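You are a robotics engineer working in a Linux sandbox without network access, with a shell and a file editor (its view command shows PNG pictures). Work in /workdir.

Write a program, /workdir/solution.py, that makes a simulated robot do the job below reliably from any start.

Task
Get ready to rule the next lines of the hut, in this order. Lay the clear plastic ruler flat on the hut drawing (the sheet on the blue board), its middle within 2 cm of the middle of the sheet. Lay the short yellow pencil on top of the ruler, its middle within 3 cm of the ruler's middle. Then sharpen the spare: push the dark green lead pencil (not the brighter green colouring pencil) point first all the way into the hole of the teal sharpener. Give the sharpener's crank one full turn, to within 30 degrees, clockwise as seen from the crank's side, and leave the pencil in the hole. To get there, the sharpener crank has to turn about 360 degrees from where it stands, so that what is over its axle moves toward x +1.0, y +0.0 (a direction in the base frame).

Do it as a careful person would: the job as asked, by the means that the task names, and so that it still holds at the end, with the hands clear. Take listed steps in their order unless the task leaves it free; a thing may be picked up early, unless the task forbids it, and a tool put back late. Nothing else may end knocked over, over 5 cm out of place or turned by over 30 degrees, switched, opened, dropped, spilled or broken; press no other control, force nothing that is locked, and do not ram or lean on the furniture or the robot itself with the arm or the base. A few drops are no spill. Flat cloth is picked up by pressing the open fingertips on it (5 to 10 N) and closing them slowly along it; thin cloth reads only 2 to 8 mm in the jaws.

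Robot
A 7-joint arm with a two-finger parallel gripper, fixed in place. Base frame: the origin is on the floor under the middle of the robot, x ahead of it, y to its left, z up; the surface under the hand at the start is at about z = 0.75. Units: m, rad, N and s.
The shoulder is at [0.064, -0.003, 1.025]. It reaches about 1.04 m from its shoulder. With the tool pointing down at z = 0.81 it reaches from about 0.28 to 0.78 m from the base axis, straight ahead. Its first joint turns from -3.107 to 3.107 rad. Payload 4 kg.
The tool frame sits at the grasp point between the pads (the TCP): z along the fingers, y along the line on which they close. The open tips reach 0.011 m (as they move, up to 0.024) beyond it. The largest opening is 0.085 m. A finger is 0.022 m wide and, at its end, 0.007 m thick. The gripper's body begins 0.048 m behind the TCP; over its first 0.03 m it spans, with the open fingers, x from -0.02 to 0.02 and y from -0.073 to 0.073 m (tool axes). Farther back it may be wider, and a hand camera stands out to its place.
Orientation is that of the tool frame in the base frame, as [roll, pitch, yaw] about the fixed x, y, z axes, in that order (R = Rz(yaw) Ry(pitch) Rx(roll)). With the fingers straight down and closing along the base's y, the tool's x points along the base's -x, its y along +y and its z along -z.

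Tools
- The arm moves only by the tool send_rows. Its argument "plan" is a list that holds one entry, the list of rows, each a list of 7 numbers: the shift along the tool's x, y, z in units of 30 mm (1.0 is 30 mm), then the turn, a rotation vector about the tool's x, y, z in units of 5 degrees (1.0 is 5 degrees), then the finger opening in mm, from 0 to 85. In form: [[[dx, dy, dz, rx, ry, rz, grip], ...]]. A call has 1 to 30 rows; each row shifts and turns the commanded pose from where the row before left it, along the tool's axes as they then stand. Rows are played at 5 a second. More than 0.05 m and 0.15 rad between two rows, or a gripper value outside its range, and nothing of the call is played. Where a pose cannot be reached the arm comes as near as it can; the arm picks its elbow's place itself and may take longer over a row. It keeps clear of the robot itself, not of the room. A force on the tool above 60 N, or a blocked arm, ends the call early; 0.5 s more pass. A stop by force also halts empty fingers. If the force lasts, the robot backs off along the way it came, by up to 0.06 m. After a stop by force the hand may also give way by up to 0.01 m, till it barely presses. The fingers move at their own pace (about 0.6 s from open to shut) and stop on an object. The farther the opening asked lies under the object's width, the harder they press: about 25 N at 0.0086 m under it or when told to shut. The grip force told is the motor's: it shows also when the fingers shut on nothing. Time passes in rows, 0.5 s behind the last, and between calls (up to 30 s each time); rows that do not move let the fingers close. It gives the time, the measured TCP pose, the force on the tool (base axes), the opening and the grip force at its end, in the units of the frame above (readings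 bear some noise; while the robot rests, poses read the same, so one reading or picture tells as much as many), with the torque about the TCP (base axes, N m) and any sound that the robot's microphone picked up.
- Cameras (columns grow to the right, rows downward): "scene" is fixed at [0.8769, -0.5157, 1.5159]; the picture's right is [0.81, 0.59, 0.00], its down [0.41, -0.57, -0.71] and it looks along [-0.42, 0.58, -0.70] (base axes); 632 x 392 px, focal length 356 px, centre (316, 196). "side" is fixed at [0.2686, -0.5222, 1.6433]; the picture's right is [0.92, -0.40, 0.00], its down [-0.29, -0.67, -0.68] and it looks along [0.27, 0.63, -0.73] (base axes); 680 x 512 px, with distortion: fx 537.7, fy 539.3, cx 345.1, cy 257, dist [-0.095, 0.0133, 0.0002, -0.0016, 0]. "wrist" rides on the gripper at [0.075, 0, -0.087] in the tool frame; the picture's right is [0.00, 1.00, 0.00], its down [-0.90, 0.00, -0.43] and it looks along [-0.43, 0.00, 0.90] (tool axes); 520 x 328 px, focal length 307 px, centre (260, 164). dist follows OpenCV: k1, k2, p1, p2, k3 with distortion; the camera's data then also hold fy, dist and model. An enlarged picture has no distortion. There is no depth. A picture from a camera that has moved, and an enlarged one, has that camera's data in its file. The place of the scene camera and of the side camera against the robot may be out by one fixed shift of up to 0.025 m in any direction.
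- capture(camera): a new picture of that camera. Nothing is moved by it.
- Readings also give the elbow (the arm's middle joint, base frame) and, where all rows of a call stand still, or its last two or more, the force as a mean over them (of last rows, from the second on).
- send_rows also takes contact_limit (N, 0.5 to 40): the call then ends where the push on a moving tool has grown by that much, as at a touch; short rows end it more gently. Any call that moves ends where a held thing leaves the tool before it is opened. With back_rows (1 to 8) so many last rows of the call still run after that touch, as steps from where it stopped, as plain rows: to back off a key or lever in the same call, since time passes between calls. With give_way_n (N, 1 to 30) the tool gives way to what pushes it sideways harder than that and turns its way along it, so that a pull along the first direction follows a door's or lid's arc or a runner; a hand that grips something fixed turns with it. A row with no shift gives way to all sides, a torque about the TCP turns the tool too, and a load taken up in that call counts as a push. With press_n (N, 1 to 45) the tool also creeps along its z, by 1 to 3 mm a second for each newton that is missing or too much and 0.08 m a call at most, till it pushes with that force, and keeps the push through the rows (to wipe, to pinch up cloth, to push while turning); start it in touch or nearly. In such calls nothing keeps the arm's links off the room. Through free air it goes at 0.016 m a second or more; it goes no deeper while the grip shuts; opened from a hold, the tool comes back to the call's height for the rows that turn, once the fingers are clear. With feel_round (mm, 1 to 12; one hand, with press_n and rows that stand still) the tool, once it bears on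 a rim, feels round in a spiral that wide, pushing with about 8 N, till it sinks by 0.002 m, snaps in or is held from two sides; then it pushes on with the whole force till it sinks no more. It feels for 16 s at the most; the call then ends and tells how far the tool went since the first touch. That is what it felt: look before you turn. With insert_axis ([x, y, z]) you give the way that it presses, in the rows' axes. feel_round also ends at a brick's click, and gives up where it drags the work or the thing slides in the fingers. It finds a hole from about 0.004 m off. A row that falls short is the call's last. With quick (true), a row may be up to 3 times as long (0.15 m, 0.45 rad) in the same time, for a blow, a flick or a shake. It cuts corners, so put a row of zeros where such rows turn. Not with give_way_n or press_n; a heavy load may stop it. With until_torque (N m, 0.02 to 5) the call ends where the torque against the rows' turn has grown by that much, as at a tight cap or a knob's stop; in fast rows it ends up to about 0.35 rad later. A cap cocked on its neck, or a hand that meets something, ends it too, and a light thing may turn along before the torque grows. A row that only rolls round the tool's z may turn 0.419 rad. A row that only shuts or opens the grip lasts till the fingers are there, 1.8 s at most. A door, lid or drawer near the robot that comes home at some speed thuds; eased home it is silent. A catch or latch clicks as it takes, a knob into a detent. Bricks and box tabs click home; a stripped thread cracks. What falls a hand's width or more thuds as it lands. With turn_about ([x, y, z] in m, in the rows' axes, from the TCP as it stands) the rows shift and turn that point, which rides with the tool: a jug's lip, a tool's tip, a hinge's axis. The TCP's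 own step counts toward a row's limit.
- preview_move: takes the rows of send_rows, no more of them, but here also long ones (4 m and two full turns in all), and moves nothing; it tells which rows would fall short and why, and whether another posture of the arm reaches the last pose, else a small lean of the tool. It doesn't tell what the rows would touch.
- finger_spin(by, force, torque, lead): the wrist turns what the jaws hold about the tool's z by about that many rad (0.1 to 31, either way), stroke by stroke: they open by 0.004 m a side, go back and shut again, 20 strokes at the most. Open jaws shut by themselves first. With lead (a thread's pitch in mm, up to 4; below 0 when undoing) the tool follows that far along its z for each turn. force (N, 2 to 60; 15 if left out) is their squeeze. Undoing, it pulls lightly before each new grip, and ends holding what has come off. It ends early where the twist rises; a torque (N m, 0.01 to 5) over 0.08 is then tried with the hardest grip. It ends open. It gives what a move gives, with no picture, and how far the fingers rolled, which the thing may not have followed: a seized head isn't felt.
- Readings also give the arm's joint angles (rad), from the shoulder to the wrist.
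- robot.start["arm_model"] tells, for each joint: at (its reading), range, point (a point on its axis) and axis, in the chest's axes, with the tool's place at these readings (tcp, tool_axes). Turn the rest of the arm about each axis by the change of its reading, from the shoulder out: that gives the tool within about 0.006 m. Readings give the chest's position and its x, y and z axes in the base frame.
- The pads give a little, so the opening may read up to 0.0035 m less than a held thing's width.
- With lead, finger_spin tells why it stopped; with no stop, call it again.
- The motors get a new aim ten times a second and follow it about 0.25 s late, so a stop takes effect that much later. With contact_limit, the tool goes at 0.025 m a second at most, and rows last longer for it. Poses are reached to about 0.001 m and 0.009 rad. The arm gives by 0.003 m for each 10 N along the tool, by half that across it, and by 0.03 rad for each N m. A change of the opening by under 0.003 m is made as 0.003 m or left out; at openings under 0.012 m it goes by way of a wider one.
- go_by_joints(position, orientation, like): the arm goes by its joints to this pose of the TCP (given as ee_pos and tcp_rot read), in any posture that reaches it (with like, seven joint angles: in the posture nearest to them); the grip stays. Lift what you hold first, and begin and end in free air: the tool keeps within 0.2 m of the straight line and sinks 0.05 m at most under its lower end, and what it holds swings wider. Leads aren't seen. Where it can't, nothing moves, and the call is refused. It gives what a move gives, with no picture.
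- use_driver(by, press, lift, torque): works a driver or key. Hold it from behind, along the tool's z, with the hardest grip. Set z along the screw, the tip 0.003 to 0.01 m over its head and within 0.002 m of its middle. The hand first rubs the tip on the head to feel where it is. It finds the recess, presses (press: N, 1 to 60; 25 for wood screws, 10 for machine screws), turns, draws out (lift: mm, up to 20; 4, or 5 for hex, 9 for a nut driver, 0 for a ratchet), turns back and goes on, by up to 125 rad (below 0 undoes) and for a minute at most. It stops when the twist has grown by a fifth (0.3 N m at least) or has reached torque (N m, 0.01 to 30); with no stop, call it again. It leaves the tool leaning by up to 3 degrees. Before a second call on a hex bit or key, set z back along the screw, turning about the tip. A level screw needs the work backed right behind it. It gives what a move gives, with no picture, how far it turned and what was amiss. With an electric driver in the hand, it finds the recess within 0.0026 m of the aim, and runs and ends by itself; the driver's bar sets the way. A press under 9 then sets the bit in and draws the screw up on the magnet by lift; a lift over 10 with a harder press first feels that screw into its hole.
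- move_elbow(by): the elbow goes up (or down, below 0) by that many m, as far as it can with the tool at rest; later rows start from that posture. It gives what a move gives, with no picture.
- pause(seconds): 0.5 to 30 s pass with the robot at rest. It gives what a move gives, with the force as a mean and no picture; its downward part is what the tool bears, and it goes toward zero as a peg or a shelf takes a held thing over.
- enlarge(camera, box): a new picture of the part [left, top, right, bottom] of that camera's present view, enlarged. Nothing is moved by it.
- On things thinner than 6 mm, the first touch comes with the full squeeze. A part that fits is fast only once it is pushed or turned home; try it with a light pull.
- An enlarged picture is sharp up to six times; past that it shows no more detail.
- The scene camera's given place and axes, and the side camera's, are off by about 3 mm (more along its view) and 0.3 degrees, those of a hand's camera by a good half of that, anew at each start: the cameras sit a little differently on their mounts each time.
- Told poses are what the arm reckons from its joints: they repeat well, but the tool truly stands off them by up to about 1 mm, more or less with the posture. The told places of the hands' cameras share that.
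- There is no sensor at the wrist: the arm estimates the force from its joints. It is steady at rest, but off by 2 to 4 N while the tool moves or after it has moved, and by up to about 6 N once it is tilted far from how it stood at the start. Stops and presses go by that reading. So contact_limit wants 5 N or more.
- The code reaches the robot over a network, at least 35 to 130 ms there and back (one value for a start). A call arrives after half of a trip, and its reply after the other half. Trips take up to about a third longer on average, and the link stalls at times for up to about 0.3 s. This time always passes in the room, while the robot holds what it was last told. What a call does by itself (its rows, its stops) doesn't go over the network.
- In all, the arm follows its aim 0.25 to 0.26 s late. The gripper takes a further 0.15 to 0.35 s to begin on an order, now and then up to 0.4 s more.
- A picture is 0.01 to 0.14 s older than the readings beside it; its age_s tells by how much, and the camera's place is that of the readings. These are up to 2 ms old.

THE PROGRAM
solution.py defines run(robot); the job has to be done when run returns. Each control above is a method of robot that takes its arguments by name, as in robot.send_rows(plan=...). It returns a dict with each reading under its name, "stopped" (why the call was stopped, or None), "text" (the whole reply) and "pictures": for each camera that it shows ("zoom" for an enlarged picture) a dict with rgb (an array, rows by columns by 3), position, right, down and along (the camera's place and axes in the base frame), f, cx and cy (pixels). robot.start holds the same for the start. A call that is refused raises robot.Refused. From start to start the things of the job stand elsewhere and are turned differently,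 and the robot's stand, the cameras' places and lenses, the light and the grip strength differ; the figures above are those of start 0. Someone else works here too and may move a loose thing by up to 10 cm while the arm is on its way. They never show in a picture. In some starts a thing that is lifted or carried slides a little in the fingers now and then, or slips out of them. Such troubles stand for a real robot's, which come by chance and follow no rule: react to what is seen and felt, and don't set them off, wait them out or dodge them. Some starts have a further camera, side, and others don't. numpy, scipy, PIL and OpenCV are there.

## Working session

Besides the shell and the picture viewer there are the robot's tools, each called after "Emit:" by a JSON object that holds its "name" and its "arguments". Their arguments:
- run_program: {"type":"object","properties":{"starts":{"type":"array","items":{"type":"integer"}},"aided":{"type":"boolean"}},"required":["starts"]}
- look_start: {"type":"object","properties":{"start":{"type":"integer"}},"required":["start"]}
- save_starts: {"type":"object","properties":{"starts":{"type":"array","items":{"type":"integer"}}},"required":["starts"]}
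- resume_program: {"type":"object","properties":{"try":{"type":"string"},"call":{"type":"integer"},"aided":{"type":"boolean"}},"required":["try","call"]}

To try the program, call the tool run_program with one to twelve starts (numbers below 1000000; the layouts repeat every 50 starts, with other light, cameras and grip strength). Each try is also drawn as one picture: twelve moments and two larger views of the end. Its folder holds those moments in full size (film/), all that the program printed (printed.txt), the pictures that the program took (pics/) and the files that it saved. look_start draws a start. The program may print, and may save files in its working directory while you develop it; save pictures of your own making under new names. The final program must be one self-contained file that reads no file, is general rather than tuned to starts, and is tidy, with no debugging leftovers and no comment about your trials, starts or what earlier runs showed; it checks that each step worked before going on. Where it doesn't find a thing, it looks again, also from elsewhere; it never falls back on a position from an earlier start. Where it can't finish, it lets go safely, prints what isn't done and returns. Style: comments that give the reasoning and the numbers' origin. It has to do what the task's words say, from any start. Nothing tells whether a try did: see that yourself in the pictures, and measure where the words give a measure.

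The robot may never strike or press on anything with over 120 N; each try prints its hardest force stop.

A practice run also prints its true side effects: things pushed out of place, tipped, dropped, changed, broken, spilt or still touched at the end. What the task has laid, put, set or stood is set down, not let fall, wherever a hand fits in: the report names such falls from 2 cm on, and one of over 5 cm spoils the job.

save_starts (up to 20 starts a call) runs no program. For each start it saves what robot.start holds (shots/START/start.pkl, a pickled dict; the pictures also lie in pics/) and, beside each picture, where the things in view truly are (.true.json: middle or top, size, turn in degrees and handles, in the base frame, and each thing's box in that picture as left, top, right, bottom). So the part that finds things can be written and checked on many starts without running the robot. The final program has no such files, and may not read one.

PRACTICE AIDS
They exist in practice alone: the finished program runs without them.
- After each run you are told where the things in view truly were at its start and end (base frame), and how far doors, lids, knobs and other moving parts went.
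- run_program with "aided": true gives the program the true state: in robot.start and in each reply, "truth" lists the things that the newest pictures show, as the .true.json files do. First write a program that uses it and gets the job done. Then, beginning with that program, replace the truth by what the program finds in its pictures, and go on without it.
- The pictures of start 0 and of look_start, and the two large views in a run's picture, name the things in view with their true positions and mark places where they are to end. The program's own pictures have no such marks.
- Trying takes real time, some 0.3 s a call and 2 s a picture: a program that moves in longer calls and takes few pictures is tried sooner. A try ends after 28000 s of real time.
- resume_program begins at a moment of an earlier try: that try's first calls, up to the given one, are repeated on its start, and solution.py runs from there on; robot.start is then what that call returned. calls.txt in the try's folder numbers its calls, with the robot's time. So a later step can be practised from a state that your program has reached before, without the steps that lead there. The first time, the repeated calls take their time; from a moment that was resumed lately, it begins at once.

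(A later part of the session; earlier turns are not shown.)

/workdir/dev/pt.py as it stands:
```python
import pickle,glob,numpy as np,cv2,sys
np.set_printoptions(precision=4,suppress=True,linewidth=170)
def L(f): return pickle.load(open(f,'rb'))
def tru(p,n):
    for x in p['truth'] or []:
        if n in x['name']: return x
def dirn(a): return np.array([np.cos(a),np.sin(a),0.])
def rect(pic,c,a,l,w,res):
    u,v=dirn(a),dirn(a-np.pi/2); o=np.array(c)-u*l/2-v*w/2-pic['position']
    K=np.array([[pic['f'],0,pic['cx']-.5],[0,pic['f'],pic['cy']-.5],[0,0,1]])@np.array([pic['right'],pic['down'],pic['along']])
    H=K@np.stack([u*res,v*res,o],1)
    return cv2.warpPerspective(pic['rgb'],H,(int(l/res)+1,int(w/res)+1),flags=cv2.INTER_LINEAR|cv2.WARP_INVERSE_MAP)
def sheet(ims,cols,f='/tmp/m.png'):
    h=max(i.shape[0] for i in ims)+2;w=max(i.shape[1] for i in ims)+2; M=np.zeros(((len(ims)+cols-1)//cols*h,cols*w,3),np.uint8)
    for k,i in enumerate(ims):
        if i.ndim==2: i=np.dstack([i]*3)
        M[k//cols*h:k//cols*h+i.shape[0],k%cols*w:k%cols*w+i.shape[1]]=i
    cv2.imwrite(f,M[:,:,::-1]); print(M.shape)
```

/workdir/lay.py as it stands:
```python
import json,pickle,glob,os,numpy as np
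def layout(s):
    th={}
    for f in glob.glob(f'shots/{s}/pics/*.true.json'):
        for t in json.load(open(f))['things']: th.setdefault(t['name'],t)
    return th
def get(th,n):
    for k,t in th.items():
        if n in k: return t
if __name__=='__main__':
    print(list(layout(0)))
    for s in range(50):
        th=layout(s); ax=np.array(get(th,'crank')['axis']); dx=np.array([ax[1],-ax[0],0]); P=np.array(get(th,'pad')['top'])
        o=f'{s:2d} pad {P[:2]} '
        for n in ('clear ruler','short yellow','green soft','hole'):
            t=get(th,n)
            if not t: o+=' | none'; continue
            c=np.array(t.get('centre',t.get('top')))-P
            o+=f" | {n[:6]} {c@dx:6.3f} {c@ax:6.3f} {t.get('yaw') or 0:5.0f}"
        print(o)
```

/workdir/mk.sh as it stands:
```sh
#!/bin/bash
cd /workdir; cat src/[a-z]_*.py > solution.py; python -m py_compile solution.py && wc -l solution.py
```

```bash
cd /workdir && cat src/c_see2.py src/d_sharp.py
```

```text
# ---------------------------------------------------------------------------- ruler

def light_bars(picture):
    """Short bright lines on the desk: the clear ruler's ends catch the light."""
    plan = picture.plan(DESK_Z + RULER_THICK / 2)
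    grey = plan.log.mean(axis=2)
    ridge = narrow(grey, 9)
    found = []
    for patch in plan.patches(ridge > np.maximum(0.15, cv2.dilate(ridge, disc(9)) / 3), 30):
        middle, heading, length, width = measure_stick(plan.points(patch))
        if 0.017 < length < 0.038 and width < 0.007:
            bar, left, right = (picture.colour(strip(middle, heading, -0.01, 0.01, across))
                                for across in (0, 0.008, -0.008))
            doubt = (abs(length - 2 * RULER_HALF[1]) / 0.008 + np.abs(left - right).max() / 0.3
                     + np.ptp(bar) / 0.5)
            if doubt < 3:
                found.append(Sighting(middle, heading + np.pi / 2, doubt))
    return found


def ruler_hints(pictures):
    """Where to look for the ruler: between two bars that face each other, else at one."""
    bars = [bar for picture in pictures for bar in light_bars(picture)]
    hints = [bar._replace(doubt=3 + bar.doubt) for bar in bars]
    for a, b in combinations(bars, 2):
        way = bearing(b.middle - a.middle)
        askew = max(abs(wrap(bar.heading - way, np.pi)) for bar in (a, b))
        if abs(apart(a.middle, b.middle) - 2 * RULER_HALF[0]) < 0.012 and askew < radians(10):
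            hints.append(Sighting((a.middle + b.middle) / 2, way, 1 + (a.doubt + b.doubt) / 4))
    return hints


def rolled(image, rows, columns=0):
    return np.roll(image, (-rows, -columns), (0, 1))


def rims(log, clear, step):
    """How much a rim along the rows stands out from the ground beyond it, for a clear body
    above it and for one below. Opaque things don't count: they differ from their ground."""
    def pixels(length):
        return max(1, round(length / step))

    run, fine, aside = pixels(0.02) | 1, pixels(0.0008), pixels(0.0055)
    colour = cv2.blur(log, (run, 1))
    grey = cv2.transform(colour, np.full((1, 3), 1 / 3))
    before, after = rolled(grey, -fine), rolled(grey, fine)
    sharp = np.abs(after - before) + np.abs(after + before - 2 * grey)
    sharp = np.log(cv2.blur(sharp, (1, 2 * fine + 1)) + 0.006)  # 0.006: the grain's share
    ground = cv2.blur(sharp, (1, pixels(0.003) | 1))
    unlike = np.maximum.reduce(cv2.split(cv2.absdiff(rolled(colour, aside), rolled(colour, -aside))))
    weight = np.clip(2 - unlike / 0.2, 0, 1) * cv2.erode(
        clear, np.ones((2 * aside + 3, run), np.uint8), borderValue=0)
    return [weight * np.clip(sharp - rolled(ground, way * aside), -1, 3) for way in (1, -1)]


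def match_ruler(picture, near, reach, headings, step):
    """The best fit of the ruler's outline within reach of a point: score, middle, heading."""
    best = (-np.inf,)
    for heading in headings:
        plan = Plan(picture, picture.log, near, heading, RULER_HALF + 0.016 + reach, step)
        long, wide = np.round((RULER_HALF - [0.001, 0.0005]) / step).astype(int)
        sides = [rolled(cv2.blur(np.minimum(rim, 1.5), (round(0.135 / step) | 1, 1)), way * wide)
                 for rim, way in zip(rims(plan.log, plan.clear, step), (1, -1))]
        ends = [rolled(rim.T, 0, way * long) for rim, way in
                zip(rims(cv2.transpose(plan.log), cv2.transpose(plan.clear), step), (1, -1))]
        # The weaker side counts most, since any long line makes one side.
        score = 3 * np.minimum(*sides) + (sum(sides) + sum(ends)) / 2
        border = np.round((RULER_HALF + 0.016) / step).astype(int)
        score = score[border[1]:-border[1], border[0]:-border[0]]
        pixel = np.unravel_index(score.argmax(), score.shape)[::-1]
        if score.max() > best[0]:
            best = score.max(), plan.place(border + pixel), heading
    return best


def fit_ruler(picture, near, reach, heading=0.0, spread=np.pi / 2):
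    """Search coarsely, then finely. A ruler in full view scores 7 to 9, bare ground under 4."""
    coarse = heading + np.arange(-spread, spread + 1e-6, radians(2.5))
    _, near, heading = match_ruler(picture, near, reach, coarse, 0.001)
    fine = heading + radians(np.arange(-2, 2.1, 0.5))
    score, middle, heading = match_ruler(picture, near, 0.004, fine, 0.0005)
    return Sighting(middle, heading, 5 / max(score, 1))


# ---------------------------------------------------------------------------- sheet and desk

def drawing_sheets(picture):
    """White patches with the blue board showing beside them; a blank sheet lies apart from it."""
    plan = picture.plan(SHEET_Z)
    red, green, blue = cv2.split(plan.log)
    board = (blue - red > 0.45) & (blue - green > 0.25) & (plan.clear > 0)
    pale = plan.log.min(axis=2)
    white = (pale > np.percentile(pale[plan.clear > 0], 95) - 0.6).astype(np.uint8)
    white = cv2.morphologyEx(cv2.morphologyEx(white, cv2.MORPH_CLOSE, disc(3)),
                             cv2.MORPH_OPEN, disc(15))
    found = []
    for patch in plan.patches(white > 0, 8000):
        fringe = np.count_nonzero(board & (cv2.dilate(patch.astype(np.uint8), disc(29)) > 0))
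        (x, y), sides, turn = cv2.minAreaRect(plan.points(patch)[:, :2].astype(np.float32) * 1000)
        misfit = np.abs(np.sort(sides)[::-1] / 1000 - 2 * SHEET_HALF).max()
        if fringe > 100:
            heading = radians(turn if sides[0] > sides[1] else turn + 90)
            found.append(Sighting(np.array([x / 1000, y / 1000, SHEET_Z]), heading,
                                  max(misfit / 0.012, 600 / fringe)))
    return found


def desk_edge(pictures):
    """The desk's near edge: the longest line near the robot with pale floor before dark wood.
    The middle is its point nearest to the base, and the heading leads onto the desk."""
    points, ways, eyes = [], [], []
    for picture in pictures:
        plan = picture.plan(DESK_Z)
        grey = cv2.GaussianBlur(np.exp(plan.log.mean(axis=2)), (0, 0), 1.5)
        dx, dy = cv2.Sobel(grey, cv2.CV_32F, 1, 0), cv2.Sobel(grey, cv2.CV_32F, 0, 1)
        steep = np.hypot(dx, dy)
        mask = (steep > 0.7 * grey) & (steep > 0.9 * cv2.dilate(steep, disc(5))) & (plan.clear > 0)
        points.append(plan.points(mask))
        ways.append(-(np.c_[dx[mask], dy[mask]] / steep[mask, None]) @ axes(bearing(plan.steps[0]))[:2])
        eyes.append(np.tile(picture.eye, (len(points[-1]), 1)))
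    points, ways, eyes = np.vstack(points), np.vstack(ways), np.vstack(eyes)
    best = (0,)
    for heading in radians(np.arange(-90, 90, 0.5)):
        facing = ways @ along(heading) > np.cos(radians(12))
        votes, bins = np.histogram(points[facing] @ along(heading), 70, (0.12, 0.47))
        votes = votes[1:] + votes[:-1]
        if votes.max() > best[0]:
            best = votes.max(), heading, bins[votes.argmax() + 1], facing
    if best[0] < 300:
        return None
    _, heading, distance, facing = best
    on_line = facing & (np.abs(points @ along(heading) - distance) < 0.008)
    # From over the floor the desk's side shows, and its lower edge would be taken for the top.
    from_above = on_line & (eyes @ along(heading) > distance)
    chosen = points[from_above if from_above.sum() > 200 else on_line, :2].astype(np.float32)
    dx, dy, x, y = cv2.fitLine(chosen * 1000, cv2.DIST_HUBER, 0, 0.01, 0.01).ravel()
    heading += wrap(np.arctan2(dy, dx) + np.pi / 2 - heading, np.pi)
    distance = np.array([x, y, 0]) / 1000 @ along(heading)
    return Sighting(at_height(distance * along(heading), DESK_Z), heading, 0)


def outlines(picture):
    """Points on the outlines of whatever lies on the desk; its grain is fainter than this."""
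    plan = picture.plan(DESK_Z + PENCIL_RADIUS)
    steps = cv2.morphologyEx(cv2.GaussianBlur(plan.log, (0, 0), 1), cv2.MORPH_GRADIENT, disc(3))
    whole = cv2.erode(plan.clear, disc(7)) > 0
    return plan.points((steps.max(axis=2) > 0.2) & whole)


# ---------------------------------------------------------------------------- sharpener

def ring(back, radius):
    angles = radians(np.arange(0, 360, 5))
    return np.c_[np.full(72, -back), radius * np.cos(angles), radius * np.sin(angles)]


# Hulls in the sharpener's axes (x out of the hole, from the middle of the metal disc), sized
# from its outline in pictures: a drum with 3 mm chamfers on a box, and the disc itself.
SHARPENER_BODY = np.vstack([
    ring(0.0056, 0.0306), ring(0.0086, 0.0336), ring(0.0765, 0.0336), ring(0.0795, 0.0306),
    list(product((-0.0078, -0.0773), (-0.0337, 0.0337), [DESK_Z - HOLE_Z]))])
SHARPENER_DISC = np.vstack([ring(0, 0.0197), ring(0.0014, 0.0208)])
SHARPENER_MIDDLE_BACK = 0.043
COMPASS = np.array([along(angle)[:2] for angle in radians(np.arange(0, 360, 7.5))]).T


def teal(picture):
    red, green, blue = cv2.split(cv2.GaussianBlur(picture.rgb, (0, 0), 0.7))
    level = green + blue + 30
    mask = (np.minimum(green, blue) - red > 0.05 * level) & (np.abs(green - blue) < 0.12 * level)
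    return cv2.morphologyEx(mask.astype(np.uint8), cv2.MORPH_OPEN, np.ones((3, 3), np.uint8))


def teal_things(picture):
    """Teal patches; from above, the sharpener covers about 60 square centimetres."""
    plan = picture.plan(HOLE_Z - 0.01)
    red, green, blue = cv2.split(plan.log)
    found = []
    for patch in plan.patches((np.minimum(green, blue) - red > 0.3)
                              & (np.abs(green - blue) < 0.2), 1000):
        whole = plan.clear[cv2.dilate(patch.astype(np.uint8), disc(7)) > 0].all()
        doubt = abs(np.log(patch.sum() / 6000)) / 0.5 + (0 if whole else 1)
        found.append(Sighting(plan.points(patch).mean(axis=0), 0.0, doubt))
    return found


def extent(pixels):
    """How far a shape reaches in 48 directions: this ignores notches and glare within it."""
    return (pixels @ COMPASS).max(axis=0)


def teal_extents(picture):
    """The extents of the largest teal patch and of the holes in it."""
    contours, links = cv2.findContours(teal(picture), cv2.RETR_CCOMP, cv2.CHAIN_APPROX_NONE)
    if not contours:
        raise Trouble("the sharpener is not in the picture")
    areas = [cv2.contourArea(contour) for contour in contours]
    body = int(np.argmax(areas))
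    holes = [extent(contour[:, 0]) for contour, link, area in zip(contours, links[0], areas)
             if link[3] == body and area > 500]
    return extent(contours[body][:, 0]), holes


def fit_sharpener(pictures, middle, heading):
    """Fit the hulls to the pictures. Views from opposite sides disagree by twice the error in
    the camera's given place, so that error is fitted too. Returns the disc and the error."""
    seen = [teal_extents(picture) for picture in pictures]
    start = at_height(middle + SHARPENER_MIDDLE_BACK * along(heading), HOLE_Z)

    def unpack(x):
        return start + np.r_[x[:2], 0] / 1000, heading + radians(x[2]), x[3:] / 1000

    def misses(x):
        place, way, error = unpack(x)
        parts = [x[3:]]  # the mount is out by 2 mm or so: hold the error near that
        for picture, (body, holes) in zip(pictures, seen):
            origin = place - picture.turn @ error
            parts.append(extent(picture.project(origin + SHARPENER_BODY @ axes(way))) - body)
            if (picture.eye - start) @ along(heading) > 0.05:
                rim = extent(picture.project(origin + SHARPENER_DISC @ axes(way)))
                parts.append(min([rim - hole for hole in holes] + [np.full(48, 30.0)], key=norm))
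        return np.concatenate(parts)

    fit = least_squares(misses, np.zeros(6), loss="soft_l1", max_nfev=60)
    place, way, error = unpack(fit.x)
    return Sighting(place, way, np.abs(fit.fun).mean() / 1.6), error  # a good fit: 0.7 px


def crank_point(sharpener, angle, back, radius=CRANK_RADIUS):
    """The angle counts from hanging straight down, clockwise as seen from the crank's side:
    looking along the heading, that takes the lowest point to the left first."""
    offset = [-back, radius * np.sin(angle), -radius * np.cos(angle)]
    return sharpener.middle + offset @ axes(sharpener.heading)


def crank_angle(picture, sharpener):
    """The angle at which the crank's metal arm and black handle hide the teal body."""
    body = np.zeros_like(picture.clear)
    picture.fill(body, sharpener.middle + SHARPENER_BODY @ axes(sharpener.heading), 1)
    body = cv2.erode(body, disc(9)) & picture.clear
    hidden = body & (1 - teal(picture))
    turned = axes(sharpener.heading)

    def overlap(angle):
        crank = np.zeros_like(body)
        hub, elbow = (crank_point(sharpener, angle, CRANK_ARM_BACK, r) for r in (0, CRANK_RADIUS))
        end = crank_point(sharpener, angle, HANDLE_BACK + 0.015)
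        for ends, radius in (((hub, elbow), 0.005), ((elbow, end), HANDLE_WIDTH / 2)):
            picture.fill(crank, np.vstack([at + ring(0, radius) @ turned for at in ends]), 1)
        crank &= body
        return 2 * np.count_nonzero(crank & hidden) - np.count_nonzero(crank)

    return max(radians(np.arange(-180, 180, 3)), key=overlap)
```

```bash
cd /workdir && cat src/e_arm.py src/z_spy.py; cat dev/off.py; cat /tmp/t.py
```

```text
# ---------------------------------------------------------------------------- arm

class Arm:
    """Moves to poses in the base frame. Every call starts from the measured pose, so the small
    errors of rows, which are relative, don't add up."""

    def __init__(self, robot):
        self.robot = robot
        self.camera_error = np.zeros(3)
        self.held_width = None
        self.read(robot.start)
        self.grip = min(self.opening, OPEN)

    def read(self, reply):
        self.at = np.array(reply["ee_pos"], float)
        self.turn = Rotation.from_euler("xyz", reply["tcp_rot"]).as_matrix()
        self.opening = reply["width"]
        self.roll = reply["joint angles"][6]
        heading = bearing(self.turn[:, 1]) + np.pi / 2
        fingers = self.turn[:, 2]
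        self.pose = Pose(self.at, heading, np.arctan2(fingers @ along(heading), -fingers[2]))

    def picture(self, box=ABOVE_FINGERS):
        data = self.robot.enlarge(camera="wrist", box=list(box))["pictures"]["zoom"]
        return Picture(data, self.at, self.turn, self.opening, self.camera_error)

    def path(self, goal, step, swing=False):
        """Poses on the way to a goal. The hand never rolls through its stop. With swing, the
        wrist goes round the shoulder, which keeps it in reach where a straight line would not."""
        start = self.pose
        here, there = shoulder_to_wrist(start), shoulder_to_wrist(goal)
        sweep = wrap(bearing(there) - bearing(here))
        roll = self.roll + wrap(start.heading - bearing(here) - self.roll)
        spin = sweep + wrap(goal.heading - bearing(there)) - roll
        lean = goal.tilt - start.tilt

        def between(share):
            pose = Pose(start.at + share * (goal.at - start.at),
                        start.heading + share * spin, start.tilt + share * lean)
            if not swing:
                return pose
            wrist = shoulder_to_wrist(pose)
            span = norm(here) + share * (norm(there) - norm(here))
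            radius = np.sqrt(max(span**2 - wrist[2]**2, min(norm(here[:2]), norm(there[:2]))**2))
            return pose._replace(at=pose.at - at_height(wrist, 0)
                                 + radius * along(bearing(here) + share * sweep))

        trial = np.array([between(share).at for share in np.linspace(0, 1, 41)])
        # A row may turn 0.15 rad; 3.2 rad for each metre of step keeps slow moves slow in both.
        count = max(40 * norm(np.diff(trial, axis=0), axis=1).max() / step,
                    np.hypot(spin, lean) / np.clip(3.2 * step, 0.06, 0.128))
        return [between(share) for share in np.linspace(0, 1, int(count) + 2)[1:]]

    def play(self, poses, **options):
        """Run through the poses; tell whether the hand got to the last one unstopped."""
        for index in range(0, len(poses), 30):
            at, turn, rows = self.at, self.turn, []
            for pose in poses[index:index + 30]:
                following = attitude(pose.heading, pose.tilt)
                twist = Rotation.from_matrix(turn.T @ following).as_rotvec()
                rows.append(np.r_[turn.T @ (pose.at - at) / 0.03, twist / radians(5),
                                  1000 * self.grip].tolist())
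                at, turn = pose.at, following
            reply = self.robot.send_rows(plan=[rows], **options)
            self.read(reply)
            if self.held_width and self.opening < self.held_width - 0.003:
                self.held_width = None
                raise Trouble("it slipped out of the fingers")
            if reply["stopped"] or norm(self.at - at) > 0.008:
                return False
        return True

    def move(self, goal, step=0.02, within=0.004, swing=False):
        for _ in range(4):
            before = self.at
            self.play(self.path(goal, step, swing))
            miss = norm(self.at - goal.at)
            if miss < within or norm(self.at - before) < 0.0003:
                break
        if miss > 0.005:
            raise Trouble("the arm cannot get where it should")

    def fly(self, goal):
        """A long move of the empty hand through free air."""
        try:
            self.move(goal, 0.04, swing=True)
        except Trouble:
            self.straighten(goal)
            self.move(goal)

    def straighten(self, goal):
        """Go by the joints, which sets upright an elbow that has wandered to the side."""
        turn, shoulder, elbow, bend, roll = plain_posture(goal)
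        angles = Rotation.from_matrix(attitude(goal.heading, goal.tilt)).as_euler("xyz")
        like = np.array([turn, shoulder, 0, elbow, 0, bend, roll])
        self.read(self.robot.go_by_joints(position=goal.at.tolist(), orientation=angles.tolist(),
                                          like=like.tolist()))

    def rise(self, by, step=0.02):
        self.play(self.path(raised(self.pose, by), step))

    def feel(self, goal, beyond, force=5):
        """Creep to where a touch is expected and a little beyond; tell how far short of that
        place it came. The force is an estimate and stops the hand in free air now and then,
        so an early stop only counts when another try gets no farther."""
        way = (goal.at - self.at) / norm(goal.at - self.at)
        limit = goal._replace(at=goal.at + beyond * way)
        for _ in range(4):
            before = self.at
            self.play(self.path(limit, 0.002), contact_limit=force)
            short = (goal.at - self.at) @ way
            if short < 0.001 or norm(self.at - before) < 0.001:
                break
        return short

    def stay(self, opening, rows=1, **options):
        """Keep the hand still and set the fingers."""
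        self.grip = opening
        self.read(self.robot.send_rows(plan=[[[0.0] * 6 + [1000 * opening]] * rows], **options))

    def grasp(self, width, opening=0.0):
        """Close on a thing of this width; the pads give, so it may read 3.5 mm less."""
        self.stay(opening)
        if not max(width - 0.004, opening + 0.0012) < self.opening < width + 0.003:
            raise Trouble("the fingers did not get hold of it")
        self.held_width = self.opening

    def release(self):
        """Open by 4 mm a side, too little to reach a neighbour, and lift off gently."""
        self.held_width = None
        self.stay(min(self.opening + 0.008, OPEN))
        self.rise(0.025, 0.007)

    def set_down(self, goal):
        """Lower the held thing till it or the fingertips touch, ease off and let go."""
        self.move(raised(goal, 0.008), 0.008, within=0.001)
        self.feel(goal, 0.005)
        self.rise(0.001)
        self.release()




# ======== development wrapper
import pickle, time, functools
np.set_printoptions(precision=4,suppress=True,linewidth=200)
def log(*a):
    with open('log.txt','a') as f: print(*a,file=f)
class Spy:
    def __init__(s,robot):
        s.r=robot; s.start=robot.start; s.Refused=robot.Refused; s.n=0; s.truth={}; s.o=robot.start; s.see(robot.start)
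    def see(s,o):
        for t in o.get('truth') or []:
            n=t['name']; v=(t.get('centre',t.get('top')),t.get('yaw'),t.get('tilt'),t.get('angle',t.get('value')))
            if n in s.truth and s.truth[n][0]!=v:
                R=Rotation.from_euler('xyz',s.o['tcp_rot']).as_matrix()
                log('      >>',n[:14],v,'in tool',(R.T@(np.array(v[0])-s.o['ee_pos'])*1000).round(1))
            s.truth[n]=(v,t)
    def __getattr__(s,name):
        def call(**k):
            s.n+=1
            o=getattr(s.r,name)(**k)
            if name=='enlarge':
                d=dict(o['pictures']['zoom']); d['ee']=(np.array(s.o['ee_pos']),Rotation.from_euler('xyz',s.o['tcp_rot']).as_matrix()); d['w']=s.o['width']; d['truth']=o.get('truth'); d['err']=JOB.arm.camera_error
                pickle.dump(d,open(f'p{s.n:03d}.pkl','wb')); log(f'  {s.n} pic')
            else:
                s.o=o
                log(f"  {s.n} {o['time_s']:.0f}s",name[:4],len(k['plan'][0]) if 'plan' in k else '',*[f'{a[:5]}={b}' for a,b in k.items() if a!='plan' and name=='send_rows'],np.array(o['ee_pos']),'F',np.round(o['contact_force']).astype(int),'w',round(o['width']*1000,1),'q',np.round(o['joint angles'],1),(o['stopped'] or '')[:60],*[x[:12] for x in o if 'reach' in x])
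            s.see(o); return o
        return call
def traced(cls,name,show=None):
    f=getattr(cls,name)
    @functools.wraps(f)
    def g(self,*a,**k):
        if not show: log('*',name)
        r=f(self,*a,**k)
        if show: log('=',name,show(self,a,r))
        return r
    setattr(cls,name,g)
def show_find(job,a,r):
    key={'ruler':'clear ruler','yellow pencil':'short yellow','green pencil':'green soft','sheet':'writing pad'}.get(a[0]); o=f'{a[0]} {r.middle} {np.degrees(r.heading):.1f} doubt {r.doubt:.2f}'
    for n,(v,t) in job.arm.robot.truth.items():
        if key and key in n: o+=f' err {(offset_from(r,np.array(v[0]))*1000).round(1)} {np.degrees(wrap(r.heading-radians(v[1] or 0),np.pi)):.1f}'
    return o
for n in ('get_bearings','survey','measure_sharpener','lay_ruler','slide_ruler','carry_ruler','lay_yellow','take_pencil','insert_green','turn_crank','let_go'): traced(Job,n)
traced(Job,'find',show_find); traced(Job,'front_end',lambda j,a,r:r*1000); traced(Job,'green_outside',lambda j,a,r:r); traced(Arm,'feel',lambda j,a,r:round(r*1000,1)); traced(Job,'confirm',lambda j,a,r:a[1])
traced(Job,'measure_sharpener',lambda j,a,r:(j.sharpener,j.arm.camera_error,j.edge)); traced(Job,'turn_crank',lambda j,a,r:np.degrees([j.crank_start,j.cranked]))
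_mr=match_ruler
def match_ruler(*a):
    r=_mr(*a)
    if len(a[3])==1: log('= low ruler score',r)
    return r
_init=Job.__init__
def _i(self,robot):
    global JOB; JOB=self; _init(self,robot)
Job.__init__=_i
_run=run
def run(robot):
    try: _run(Spy(robot))
    except Exception:
        import traceback; log(traceback.format_exc()); raise
import glob,pickle,sys,os,numpy as np
np.set_printoptions(precision=4,suppress=True,linewidth=170)
exec(''.join(open(f).read() for f in sorted(glob.glob('/workdir/src/[a-y]_*.py'))))
from pt import sheet as montage
def LP(f,err=np.zeros(3)):
    d=pickle.load(open(f,'rb')); p=Picture(d,d['ee'][0],d['ee'][1],d['w'],np.array(err)); p.truth=d['truth']; p.im=d['rgb']; return p
def tru(p,n):
    for x in p.truth or []:
        if n in x['name']: return x
import sys,time; sys.path[:0]=['dev','.']
from off import *
from lay import layout,get
rng=np.random.default_rng(0); ims=[]
def box(T,half):
    return np.vstack([strip(T.middle,T.heading+k*np.pi/2,-half[k%2]*f,half[k%2]*f,half[1-k%2]) for k in range(4) for f in (1,.96,.93)])
for s in range(50):
    th=layout(s); ax=np.array(get(th,'crank')['axis']); hn=bearing(ax); dx=along(hn-np.pi/2); pad=np.array(get(th,'pad')['top']); S=Sighting(pad-0.005*dx+0.002*ax,hn,0)
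    T={n:Sighting(np.array(get(th,n)['centre']),radians(get(th,n)['yaw']),0) for n in ('clear ruler','short yellow','green soft')}
    edge=Sighting(at_height((pad@dx-0.41)*dx,DESK_Z),hn-np.pi/2,0)
    cl=np.vstack([box(S,SHEET_HALF+.003),box(T['short yellow'],(.043,.004)),box(T['green soft'],(.075,.004)),box(Sighting(pad-0.08*dx-0.253*ax,hn-np.pi/2-radians(65),0),(.018,.01)),box(Sighting(pad-0.06*dx-0.54*ax,hn,0),(.09,.04))])
    r=T['clear ruler']; path=[r]; t=time.time()
    for k in range(8):
        lo,hi=edge_depths(r.heading-edge.heading); P=ruler_poses(r,S)
        if P and offset_from(edge,r.middle)[0]<hi: break
        to=next_leg(r,edge,S,cl); d=to-r.middle; r=r._replace(middle=r.middle+d*max(0,0.92-0.003/norm(d))); path.append(r)
    def clear(c): return norm(np.maximum(np.abs(offset_from(c,cl))-RULER_HALF,0),axis=1).min()
    m=min([clear(a._replace(middle=a.middle+(b.middle-a.middle)*k)) for a,b in zip(path,path[1:]) for k in np.linspace(0,1,20)]+[9])
    print(f'{s}: legs {len(path)-1} tilt {np.degrees(P[0].tilt):.0f} clear {clear(path[0])*1000:.0f}->{m*1000:.0f} {(time.time()-t)/max(1,len(path)-1):.1f}s',end=' | ' if s%4<3 else '\n')
    im=np.zeros((150,300,3),np.uint8); px=lambda p:(lambda o:np.c_[240-o[:,1]*300,130-o[:,0]*300].astype(int))(offset_from(edge,np.atleast_2d(p)))
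    for q in px(cl): cv2.circle(im,tuple(q.tolist()),0,(255,255,255))
    for c in path:
        for q in px(box(c,RULER_HALF)): cv2.circle(im,tuple(q.tolist()),0,(255,80,0))
    cv2.line(im,(0,130),(300,130),(0,90,255)); cv2.putText(im,str(s),(2,12),0,.4,(0,255,0)); ims.append(im[:,:260])
montage(ims,6)
```

```bash
cd /workdir && sed -n 1,330p src/f_job.py
```

```text
# ---------------------------------------------------------------------------- the ruler's way

RULER_GRIP_BACK = 0.064  # from its middle: the whole pad just fits on the end
RULER_OPENING = 0.044
CELL = 0.004


def edge_depths(skew):
    """How far inside the desk's edge the ruler's middle may lie for a grip on its overhang:
    the open fingers must pass the edge with 7 mm to spare, and the ruler must not tip."""
    most = ((RULER_GRIP_BACK - PAD_HALF) * np.cos(skew)
            - (RULER_OPENING / 2 + 0.007) * abs(np.sin(skew)) - 0.007)
    return max(most - 0.028, 0.012), most


def ruler_poses(ruler, sheet):
    """Poses to take the ruler by its overhang and to lay it on the sheet, or None. Both have
    the same tilt, so that it stays level; it points away from the arm, which saves reach."""
    outward = bearing(sheet.middle - SHOULDER)
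    end = ruler.middle - RULER_GRIP_BACK * along(ruler.heading)
    if norm(end[:2]) < 0.3:  # the robot's stand reaches nearly to the desk's edge
        return None
    for tilt in tilts(4, -16, 30):
        # All of the pads' width goes below the ruler; with less, it droops about its grip.
        below = 0.004 + 0.016 * abs(np.sin(tilt))
        take = tips_at(at_height(end, DESK_Z - below), ruler.heading, tilt, 2 * RULER_HALF[1])
        lay = tips_at(sheet.middle - RULER_GRIP_BACK * along(outward), outward, tilt,
                      2 * RULER_HALF[1])
        if in_reach(take, raised(take, 0.06), lay, raised(lay, 0.03)):
            return take, lay
    return None


def next_leg(ruler, edge, sheet, clutter):
    """Where to slide the ruler next on its way to a place at the edge where it can be taken.
    On a grid of places for its middle, the cost to go is spread out from those places."""
    skew = wrap(ruler.heading - edge.heading)
    least, most = edge_depths(skew)
    corner = np.array([least + (most - least) / 3, offset_from(edge, ruler.middle)[1] - 0.4])
    cells = np.moveaxis(np.mgrid[:110, :200], 0, -1)

    def place(cell):
        return at_height(edge.middle + (corner + CELL * cell) @ axes(edge.heading)[:2],
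                         ruler.middle[2])

    # Distances from the clutter grown by the ruler's outline; 24 cells hold its overhang.
    hits = np.round((offset_from(edge, clutter) - corner) / CELL).astype(int) + [24, 0]
    hits = hits[np.all((hits >= 0) & (hits < [134, 200]), axis=1)]
    taken, outline = np.zeros((134, 200), np.uint8), np.zeros((49, 49), np.uint8)
    taken[tuple(hits.T)] = 1
    corners = np.array(list(product((-1, 1), (-1, 1)))) * RULER_HALF @ axes(skew)[:2, :2]
    cv2.fillConvexPoly(outline, cv2.convexHull(
        np.round(corners[:, ::-1] / CELL + 24).astype(np.int32)), 1)
    room = CELL * cv2.distanceTransform(1 - cv2.dilate(taken, outline), cv2.DIST_L2, 5)[24:]
    toll = 1 + 20 * np.clip(1 - room / 0.024, 0, 1)**2 + 300 * (room == 0)

    takeable = np.array([ruler_poses(ruler._replace(middle=place(cell)), sheet) is not None
                         for cell in cells[0]], np.uint8)
    # The ruler won't follow exactly, so the place must do 16 mm to either side as well.
    takeable = cv2.erode(takeable[None], np.ones((1, 9), np.uint8))[0] > 0
    if not takeable.any():
        raise Trouble("no place on the desk's edge is in reach")
    to_go = np.full(toll.shape, 1e6)
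    to_go[0, takeable] = 0.02 * toll[0, takeable]
    for _ in range(250):
        padded = np.pad(to_go, 1, constant_values=1e6)
        for i, j in product(range(3), range(3)):
            stride = CELL * np.hypot(i - 1, j - 1)
            to_go = np.minimum(to_go, padded[i:i + 110, j:j + 200] + stride * toll)

    # The ruler creeps back under the fingers by a tenth of the way: 12 cm keeps them on it.
    start = (offset_from(edge, ruler.middle) - corner) / CELL
    ends = cells[norm(cells - start, axis=-1) * CELL < 0.12]
    lines = np.round(start + np.linspace(0, 1, 30)[:, None, None] * (ends - start)).astype(int)
    lines = np.clip(lines, 0, [109, 199])
    cost = toll[lines[..., 0], lines[..., 1]].mean(axis=0) * norm(ends - start, axis=1) * CELL
    return place(ends[np.argmin(0.9 * cost + to_go[tuple(ends.T)])])


# ---------------------------------------------------------------------------- the job

def survey_pose(radius, heading, tilt):
    """The camera 40 cm over the desk, which is still under the lamp's shade."""
    return camera_at(at_height(SHOULDER + radius * along(heading), DESK_Z + 0.4), heading, tilt)


class Job:
    """Each step's method looks first and returns True when the look shows the step done;
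    otherwise it does the next thing needed and is called again."""

    def __init__(self, robot):
        self.arm = Arm(robot)
        self.overview = []
        self.surveys = 0
        self.last = {}
        self.edge = self.sheet = self.sharpener = self.ruler = self.unconfirmed = None
        self.clutter = None
        self.crank_start = None
        self.cranked = 0.0

    # ------------------------------------------------------------------------ looking

    def under_lamp(self, pose):
        """The lamp's shade hangs 45 cm over the sheet, where the wrist is when the hand is up."""
        wrist = SHOULDER + shoulder_to_wrist(pose)
        if self.sheet is None:
            return apart(wrist, SHOULDER) > 0.48
        return apart(wrist, self.sheet.middle) < 0.2

    def fly(self, goal):
        pose = self.arm.pose
        if self.sheet and self.under_lamp(pose) and pose.at[2] < DESK_Z + 0.12:
            back = along(bearing(SHOULDER - pose.at))
            self.arm.move(pose._replace(at=pose.at + 0.12 * back + 0.02 * UP), 0.03)
        self.arm.fly(goal)

    def look(self, point, distance, wish=15, heading=None, box=ABOVE_FINGERS):
        """Picture a point from this far, with the hand's tilt as near to the wish as can be."""
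        heading = bearing(point - SHOULDER) if heading is None else heading

        def poses():
            for nearer, tilt in product((0, 0.04, 0.08), tilts(wish)):
                slant = tilt + ABOVE_FINGERS_SLANT
                ray = np.sin(slant) * along(heading) - np.cos(slant) * UP
                pose = camera_at(point - (distance - nearer) * ray, heading, tilt)
                if in_reach(pose) and not self.under_lamp(pose):
                    yield pose

        self.arm.grip = OPEN if self.arm.at[2] > DESK_Z + 0.04 else self.arm.grip
        self.fly(first(poses(), "the view"))
        if self.arm.opening < OPEN - 0.003:
            self.arm.stay(OPEN)
        return self.arm.picture(box)

    def survey(self):
        """Two overlapping rings of pictures, 0.15 to 0.9 m from the shoulder. Each new survey
        is turned against the last, so that glare and the pictures' borders fall elsewhere."""
        shift = (0, 14, -8)[self.surveys % 3]
        self.surveys += 1
        self.arm.grip = OPEN
        way = 1 if bearing(self.arm.at - SHOULDER) < radians(15) else -1
        near = [(0.52, 10, angle, WHOLE_FRAME) for angle in range(-42, 79, 30)[::way]]
        far = [(0.56, 37, angle, ABOVE_FINGERS) for angle in range(-52, 79, 26)[::-way]]
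        self.overview = []
        for radius, tilt, angle, box in near + far:
            self.fly(survey_pose(radius, radians(angle + shift), radians(tilt)))
            self.overview.append(self.arm.picture(box))
        self.edge = desk_edge(self.overview) or self.edge
        self.clutter = np.vstack([outlines(picture) for picture in self.overview])

    def on_desk(self, sightings):
        return by_doubt(thing for thing in sightings
                        if offset_from(self.edge, thing.middle)[0] > -0.04
                        and apart(thing.middle, SHOULDER) < 1.0)

    def ground(self, point):
        """The point dropped onto the sheet or the desk, whichever lies under it."""
        on_sheet = self.sheet and covers(self.sheet, SHEET_HALF, point)
        return at_height(point, SHEET_Z if on_sheet else DESK_Z)

    def leads(self, name, hints):
        """Places to look for a thing: where it last was, round there, then all over the desk."""
        def likeliest(pictures):
            points = []
            for hint in self.on_desk(hints(pictures)):
                if all(apart(hint.middle, point) > 0.04 for point in points):
                    points.append(hint.middle)
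            return points[:4]

        if name in self.last:
            yield self.last[name]
            yield from likeliest([self.look(self.ground(self.last[name]), 0.42, box=WHOLE_FRAME)])
        else:
            yield from likeliest(self.overview)
        self.survey()
        yield from likeliest(self.overview)

    def find(self, name, detect, hints=None, distance=0.3, **view):
        """Follow the leads till a close look shows the whole thing, and return that sighting."""
        def in_each(pictures):
            return [thing for picture in pictures for thing in detect(picture, DESK_Z * UP)]

        for point in self.leads(name, hints or in_each):
            for _ in range(3):
                point = self.ground(point)
                try:
                    self.picture = self.look(point, distance, **view)
                except Trouble:
                    break
                seen = self.on_desk(detect(self.picture, point))
                if not seen:
                    break
                settled = self.ground(seen[0].middle)[2] == point[2] or name == "sheet"
                if seen[0].doubt <= 1 and settled:
                    self.last[name] = seen[0].middle
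                    return seen[0]
                if apart(seen[0].middle, point) < 0.015 and settled:
                    break
                point = seen[0].middle
        raise Trouble(f"the {name} is not to be seen")

    def find_sheet(self):
        return self.find("sheet", lambda picture, _: drawing_sheets(picture), distance=0.52, wish=50)

    def find_ruler(self):
        def detect(picture, point):
            return [fit_ruler(picture, point + RULER_THICK / 2 * UP, 0.09)]

        def hints(pictures):
            # On paper its ends don't show as light bars, so the sheet is always worth a look.
            return ruler_hints(pictures) + [self.sheet._replace(doubt=2.5)]

        ruler = self.find("ruler", detect, hints)
        self.clutter = self.clutter[~covers(ruler, RULER_HALF + 0.008, self.clutter)]
        return ruler._replace(
            heading=self.edge.heading + wrap(ruler.heading - self.edge.heading, np.pi))

    def find_pencil(self, name, pencils):
        return self.find(name, lambda picture, point: pencils(picture, point[2] + PENCIL_RADIUS))

    def confirm(self, thing, seen):
        """With the hand just over a thing: if a last look misses it, someone may have moved it
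        meanwhile. If the look from above then finds it unmoved, glare hid it, and we go on."""
        again = self.unconfirmed and apart(self.unconfirmed.middle, thing.middle) < 0.004
        self.unconfirmed = None if seen or again else thing
        if self.unconfirmed:
            raise Trouble("it is no longer where it was")

    def get_bearings(self):
        self.arm.straighten(survey_pose(0.52, bearing(self.arm.at - SHOULDER), radians(10)))
        self.survey()
        if self.edge is None:
            raise Trouble("the desk's edge is not to be seen")
        self.sheet = self.find_sheet()
        return True

    def measure_sharpener(self):
        """From above, which gives its axis, and along that axis from both ends."""
        middle = self.find("sharpener", lambda picture, _: teal_things(picture), distance=0.34).middle
        pictures = [self.picture]
        axis = by_doubt(fit_sharpener(pictures, middle, heading)[0]
                        for heading in radians([0, 45, 90, 135]))[0].heading
        pictures += [self.look_at_end(middle, heading) for heading in (axis, axis + np.pi)]
        sharpener, error = min((fit_sharpener(pictures, middle, heading)
                                for heading in (axis, axis + np.pi)), key=lambda fit: fit[0].doubt)
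        if sharpener.doubt > 1:
            raise Trouble("the sharpener's hole cannot be made out")
        self.sharpener = sharpener
        self.arm.camera_error = self.arm.camera_error + error
        return True

    def look_at_end(self, middle, heading):
        """The camera stands out along the heading and looks back at 40 degrees."""
        return self.look(at_height(middle, HOLE_Z - 0.02), 0.27, -25, heading)

    # ------------------------------------------------------------------------ ruler

    def lay_ruler(self):
        """A 2 mm ruler pinched on the bare desk pops out of the fingers. So it is slid till its
        end overhangs the desk's edge, where the whole pads can close on it."""
        ruler = self.find_ruler()
        if covers(self.sheet, SHEET_HALF, ruler.middle):
            self.sheet = self.find_sheet()
            if apart(ruler.middle, self.sheet.middle) < 0.014:  # 2 cm, less the errors of sight
                self.ruler = ruler
                return True
            raise Trouble("TODO off centre")
        least, most = edge_depths(ruler.heading - self.edge.heading)
        poses = ruler_poses(ruler, self.sheet)
        if poses and offset_from(self.edge, ruler.middle)[0] < most:
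            self.carry_ruler(ruler, *poses)
        else:
            self.slide_ruler(ruler, next_leg(ruler, self.edge, self.sheet, self.obstacles()))
        return False

    def obstacles(self):
        """The outlines on the desk. Those at its edge can't be told from the edge itself, so the
        pencils, which may lie there, are put in as well."""
        points = [self.clutter[offset_from(self.edge, self.clutter)[:, 0] > 0.01]]
        for pencils, length in ((yellow_pencils, 0.09), (green_pencils, GREEN_LENGTH)):
            seen = [pencil for picture in self.overview
                    for pencil in pencils(picture, DESK_Z + PENCIL_RADIUS)]
            points += [strip(pencil.middle, pencil.heading, -length / 2, length / 2, across)
                       for pencil in self.on_desk(seen)[:1] for across in (-0.004, 0.004)]
        return np.vstack(points)

    def slide_ruler(self, ruler, target):
        """Press on its inner half with the fingertips and draw it along."""
        arm, opening, shift = self.arm, 0.008, target - ruler.middle
        spot = ruler.middle + 0.045 * along(ruler.heading) + RULER_THICK / 2 * UP
        poses = (tips_at(spot, ruler.heading, tilt, opening) for tilt in tilts(0, -24, 30))
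        press = first((pose for pose in poses if in_reach(
            pose, raised(pose, 0.05), pose._replace(at=pose.at + shift))), "the ruler")
        arm.grip = opening
        self.fly(raised(press, 0.05))
        arm.move(raised(press, 0.008), within=0.002)
        end = ruler.middle + RULER_HALF[0] * along(ruler.heading)
        self.confirm(ruler, any(apart(bar.middle, end) < 0.007 for bar in light_bars(arm.picture())))
        if arm.feel(press, 0.004) > 0.003:
            raise Trouble("something lies on the ruler")
        arm.stay(opening, 2, press_n=7)
        arm.play(arm.path(press._replace(at=arm.at + shift), 0.01), press_n=7)
        arm.rise(0.03, 0.01)
        self.last["ruler"] = target

    def carry_ruler(self, ruler, take, lay):
        arm = self.arm
        arm.grip = RULER_OPENING
        self.fly(raised(take, 0.06))
        arm.move(raised(take, 0.02), within=0.001)
        score = match_ruler(arm.picture(WHOLE_FRAME), ruler.middle, 0.003, [ruler.heading], 0.0005)[0]
        self.confirm(ruler, score > 1.5)
        if arm.feel(take, 0) > 0.002:
            raise Trouble("the fingers do not pass the desk's edge")
        arm.grasp(2 * RULER_HALF[1])
        # 4 cm up clears the board and what lies about, even if the far end should sag.
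        arm.rise(0.04, 0.007)
        arm.move(lay._replace(at=at_height(lay.at, arm.at[2])), 0.025, swing=True)
        arm.set_down(lay)
        self.last["ruler"] = self.sheet.middle

    # ------------------------------------------------------------------------ pencils

    def front_end(self, paint, least, z):
        """In level tool axes, where the paint of the pencil between the fingers ends ahead."""
        hand = Sighting(self.arm.at, self.arm.pose.heading, 0)
        ends = [offset_from(hand, middle) + [length / 2, 0] for middle, heading, length, _
                in painted_sticks(self.arm.picture(WHOLE_FRAME), z, paint, least)
                if abs(wrap(heading - hand.heading, np.pi)) < radians(6)]
        return max((end for end in ends if abs(end[1]) < 0.005), key=lambda end: end[0],
```

```bash
cd /workdir && sed -n 331,700p src/f_job.py
```

```text
                   default=np.full(2, np.nan))

    def take_pencil(self, pencil, take, paint, least, painted_ahead):
        """The pose has the fingertips on the ground; they close 1 mm above it."""
        arm = self.arm
        arm.grip = 0.04
        self.fly(raised(take, 0.06))
        arm.move(raised(take, 0.02), within=0.001)
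        end = pencil.middle + painted_ahead * along(take.heading)
        expected = (end - arm.at) @ along(take.heading)
        self.confirm(pencil, abs(self.front_end(paint, least, pencil.middle[2])[0] - expected) < 0.012)
        arm.stay(0.017)  # narrow enough to fit between the pencil and the board
        arm.move(raised(take, 0.01), 0.005, within=0.001)
        if arm.feel(take, 0.004) > 0.0035:
            raise Trouble("a finger came down on something")
        arm.rise(0.001)
        arm.grasp(0.0075)

    def lay_yellow(self):
        arm, ruler = self.arm, self.ruler
        pencil = self.find_pencil("yellow pencil", yellow_pencils)
        # Both its ends over the ruler, and its middle 1 cm nearer than the 3 cm asked.
        if (covers(ruler, [0.02, RULER_HALF[1] - 0.004], pencil.middle)
                and abs(wrap(pencil.heading - ruler.heading, np.pi)) < radians(15)):
            return True
        top = at_height(ruler.middle, SHEET_Z + RULER_THICK + 0.001)
        options = ((tips_at(self.ground(pencil.middle), pencil.heading + a, tilt, 0.008),
                    tips_at(top, ruler.heading + b, tilt, 0.008))
                   for tilt in tilts(6, -20, 44) for a, b in product((0, np.pi), (0, np.pi)))
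        take, lay = first(((take, lay) for take, lay in options
                           if in_reach(take, raised(take, 0.06), lay, raised(lay, 0.025))),
                          "the yellow pencil")
        self.take_pencil(pencil, take, yellow_paint, 0.13, YELLOW_PAINT / 2)
        high = lay.at[2] + 0.02
        arm.rise(high - arm.at[2], 0.007)
        arm.move(lay._replace(at=at_height(lay.at, high)), 0.025, swing=True)
        arm.set_down(lay)
        self.last["yellow pencil"] = ruler.middle
        return False

    def in_line(self, outside, heading, tilt):
        """The pose that holds the green pencil by its middle on the hole's axis, with its point
        so far outside the disc. The fingertips are 1 mm above the pencil's underside."""
        middle = self.sharpener.middle + (outside + GREEN_LENGTH / 2) * along(self.sharpener.heading)
        return tips_at(middle - (PENCIL_RADIUS - 0.001) * UP, heading, tilt, 0.008)

    def green_outside(self):
        """How far the point of the pencil in the hole is outside the disc; None if it is empty."""
        out = along(self.sharpener.heading)
        picture = self.look(self.sharpener.middle + 0.06 * out, 0.26)
        for middle, heading, length, _ in painted_sticks(picture, HOLE_Z, green_paint, 0.2):
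            ahead, across = offset_from(self.sharpener, middle)
            askew = abs(wrap(heading - self.sharpener.heading, np.pi))
            if abs(across) < 0.008 and askew < radians(8) and 0.08 < ahead + length / 2 < 0.15:
                return ahead + length / 2 - GREEN_LENGTH
        return None

    def insert_green(self):
        outside = self.green_outside() if self.at_hole else None
        if outside is None:
            self.at_hole = False
            self.bring_green()
        elif outside < 0.005 - HOLE_DEPTH:
            return True
        else:
            hold = self.in_line(outside, self.sharpener.heading + np.pi, 0)
            self.arm.grip = 0.025
            self.fly(raised(hold, 0.08))
            self.arm.move(hold, 0.01, within=0.001)
            self.arm.grasp(0.0075)
            self.arm.feel(self.in_line(-HOLE_DEPTH, hold.heading, 0), 0.008, force=8)
        self.arm.release()
        self.arm.rise(0.06)
        return False

    def bring_green(self):
        """Take the green pencil and push it home; it is still in the fingers afterwards."""
        arm, inward = self.arm, self.sharpener.heading + np.pi
        pencil = self.find_pencil("green pencil", green_pencils)
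        # The hand may face either end, whichever way its roll allows.
        options = ((tips_at(self.ground(pencil.middle), pencil.heading + back, tilt, 0.008), back)
                   for tilt in tilts(0, -20, 40) for back in (0, np.pi))
        take, back = first(((take, back) for take, back in options if in_reach(
            take, raised(take, 0.06), self.in_line(0.03, inward + back, take.tilt),
            raised(self.in_line(-HOLE_DEPTH, inward + back, take.tilt), 0.08))), "the green pencil")
        self.take_pencil(pencil, take, green_paint, 0.2,
                         GREEN_LENGTH / 2 if back else GREEN_PAINT - GREEN_LENGTH / 2)
        below = arm.at[2] - pencil.middle[2]
        taken = self.front_end(green_paint, 0.2, arm.at[2] - below)
        arm.rise(0.03, 0.007)
        ready, at_mouth, home = (self.in_line(outside, inward + back, take.tilt)
                                 for outside in (0.03, 0.012, -HOLE_DEPTH))
        low = ready._replace(at=at_height(ready.at, arm.at[2]))
        arm.move(low, 0.025, swing=True)
        arm.move(ready)
        arm.move(at_mouth, 0.01, within=0.0005)
        # A pencil that has slid or swung in the fingers no longer points where we reckon.
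        if norm(self.front_end(green_paint, 0.2, arm.at[2] - below) - taken) < 0.0025:
            self.at_hole = True
            if arm.feel(home, 0.008, force=8) < HOLE_DEPTH / 2:
                return
            self.at_hole = False
            self.sharpener = self.sharpener._replace(doubt=2)
        for pose in (ready, low):
            arm.move(pose, 0.01)
        arm.move(raised(take, 0.03), 0.025, swing=True)
        arm.set_down(raised(take, 0.001))
        raise Trouble("the pencil does not go into the hole")

    # ------------------------------------------------------------------------ crank

    def turn_crank(self):
        """The upright fingers hold the handle and go round with it."""
        arm, sharpener = self.arm, self.sharpener
        middle = sharpener.middle - SHARPENER_MIDDLE_BACK * along(sharpener.heading)
        angle = crank_angle(self.look_at_end(middle, sharpener.heading + np.pi), sharpener)
        if self.crank_start is None:
            self.crank_start = angle
        # The picture gives the angle within a turn; the hand's way tells which turn it is.
        self.cranked += wrap(angle - self.crank_start - self.cranked)
        rest = 2 * np.pi - self.cranked
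        if abs(rest) < radians(15):
            return True

        def holding(turned):
            # 12 mm above the handle's axis, the handle lies well up between the pads.
            at = crank_point(sharpener, angle + turned, HANDLE_BACK) + 0.012 * UP
            return Pose(at, sharpener.heading + np.pi, 0)

        arm.grip = 0.03
        self.fly(holding(0)._replace(at=at_height(holding(0).at, HOLE_Z + 0.11)))
        arm.move(raised(holding(0), 0.022), 0.015, within=0.001)
        if arm.feel(holding(0), 0) > 0.003:
            raise Trouble("a finger came down on the crank")
        arm.grasp(HANDLE_WIDTH, 0.010)
        angles = np.linspace(0, rest, int(abs(rest) / radians(7.5)) + 2)[1:]
        before = self.cranked
        for index in range(0, len(angles), 8):
            part = angles[index:index + 8]
            arm.play([holding(turned) for turned in part])
            self.cranked = before + part[-1]
        arm.held_width = None
        arm.stay(0.03)
        arm.rise(HOLE_Z + 0.11 - arm.at[2])
        return False

    # ------------------------------------------------------------------------ all in order

    def let_go(self):
        """Put down whatever is in the fingers where it is, and get clear."""
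        arm = self.arm
        if arm.held_width:
            arm.held_width = None
            tips = arm.at + tip_length(arm.opening) * arm.turn[:, 2]
            arm.feel(tips_at(self.ground(tips), arm.pose.heading, arm.pose.tilt, arm.opening), 0.004)
        if arm.at[2] < HOLE_Z + 0.1:
            arm.release()
            arm.rise(0.03 if self.sheet and self.under_lamp(arm.pose) else 0.06)

    def persist(self, step, name, setbacks=6):
        """Repeat a step till a look shows it done; return None then, or else why it isn't."""
        reason = "it does not come right"
        for _ in range(setbacks + 8):
            try:
                if step():
                    return None
            except (Trouble, self.arm.robot.Refused) as trouble:
                log('TROUBLE', name, trouble)
                reason, setbacks = str(trouble), setbacks - 1
                if self.arm.at[2] < HOLE_Z + 0.05:
                    self.last[name] = self.arm.at
                self.let_go()
                if setbacks == 0:
                    break
        return reason


def run(robot):
    job = Job(robot)
    job.at_hole = False
    steps = [
        ("find the desk and the drawing", job.get_bearings, "sheet", 3),
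        ("find the sharpener", job.measure_sharpener, "sharpener", 3),
        ("lay the ruler on the drawing", job.lay_ruler, "ruler", 7),
        ("lay the yellow pencil on the ruler", job.lay_yellow, "yellow pencil", 7),
        ("push the green pencil into the sharpener", job.insert_green, "green pencil", 7),
        ("turn the crank", job.turn_crank, "crank", 4),
        ("check the green pencil", job.insert_green, "green pencil", 3),
    ]
    for index, (task, step, name, setbacks) in enumerate(steps):
        reason = job.persist(step, name, setbacks)
        if reason:
            print(f"Stopped: {reason}. Not done:", "; ".join(step[0] for step in steps[index:]))
            return
    print("Done.")
```

```bash
cd /workdir && ./mk.sh && cat lg.sh last.sh grid.py lay.py; ls runs | tail -5; ls dev
```

```text
1326 solution.py
#!/bin/bash
sed -E "s/ q \[[^]]*\]//; s/rot \[[^]]*\]//; s/stop  \[\]//; s/\[\('mean force.*//; s/stopped in row ([0-9]+): (.{25}).*/S\1 \2/; s/ +/ /g" $1/log.txt | cut -c1-150
#!/bin/bash
ls -d /workdir/runs/* | tail -${1:-1}
import sys,cv2,numpy as np
cols=int(sys.argv[1]); sc=float(sys.argv[2]); fs=sys.argv[3:]
ims=[]
for f in fs:
    im=cv2.imread(f)
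    if sc!=1: im=cv2.resize(im,None,fx=sc,fy=sc,interpolation=cv2.INTER_CUBIC if sc>1 else cv2.INTER_AREA)
    cv2.putText(im,'/'.join(f.split('/')[-2:])[-30:],(5,15),0,0.45,(0,255,255),1); ims.append(im)
h=max(i.shape[0] for i in ims);w=max(i.shape[1] for i in ims)
rows=(len(ims)+cols-1)//cols
M=np.zeros((rows*h,cols*w,3),np.uint8)
for k,i in enumerate(ims): M[k//cols*h:k//cols*h+i.shape[0],k%cols*w:k%cols*w+i.shape[1]]=i
cv2.imwrite('/tmp/m.png',M); print(M.shape)
import json,pickle,glob,os,numpy as np
def layout(s):
    th={}
    for f in glob.glob(f'shots/{s}/pics/*.true.json'):
        for t in json.load(open(f))['things']: th.setdefault(t['name'],t)
    return th
def get(th,n):
    for k,t in th.items():
        if n in k: return t
if __name__=='__main__':
    print(list(layout(0)))
    for s in range(50):
        th=layout(s); ax=np.array(get(th,'crank')['axis']); dx=np.array([ax[1],-ax[0],0]); P=np.array(get(th,'pad')['top'])
        o=f'{s:2d} pad {P[:2]} '
        for n in ('clear ruler','short yellow','green soft','hole'):
            t=get(th,n)
            if not t: o+=' | none'; continue
            c=np.array(t.get('centre',t.get('top')))-P
            o+=f" | {n[:6]} {c@dx:6.3f} {c@ax:6.3f} {t.get('yaw') or 0:5.0f}"
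        print(o)
017_start138
017_start145
017_start146
018_start0
018_start19
e1.py
e10.py
e11.py
e12.py
e2.py
e3.py
e4.py
e5.py
e6.py
e7.py
e8.py
e9.py
lib.py
off.py
per.py
pt.py
v1.py
```

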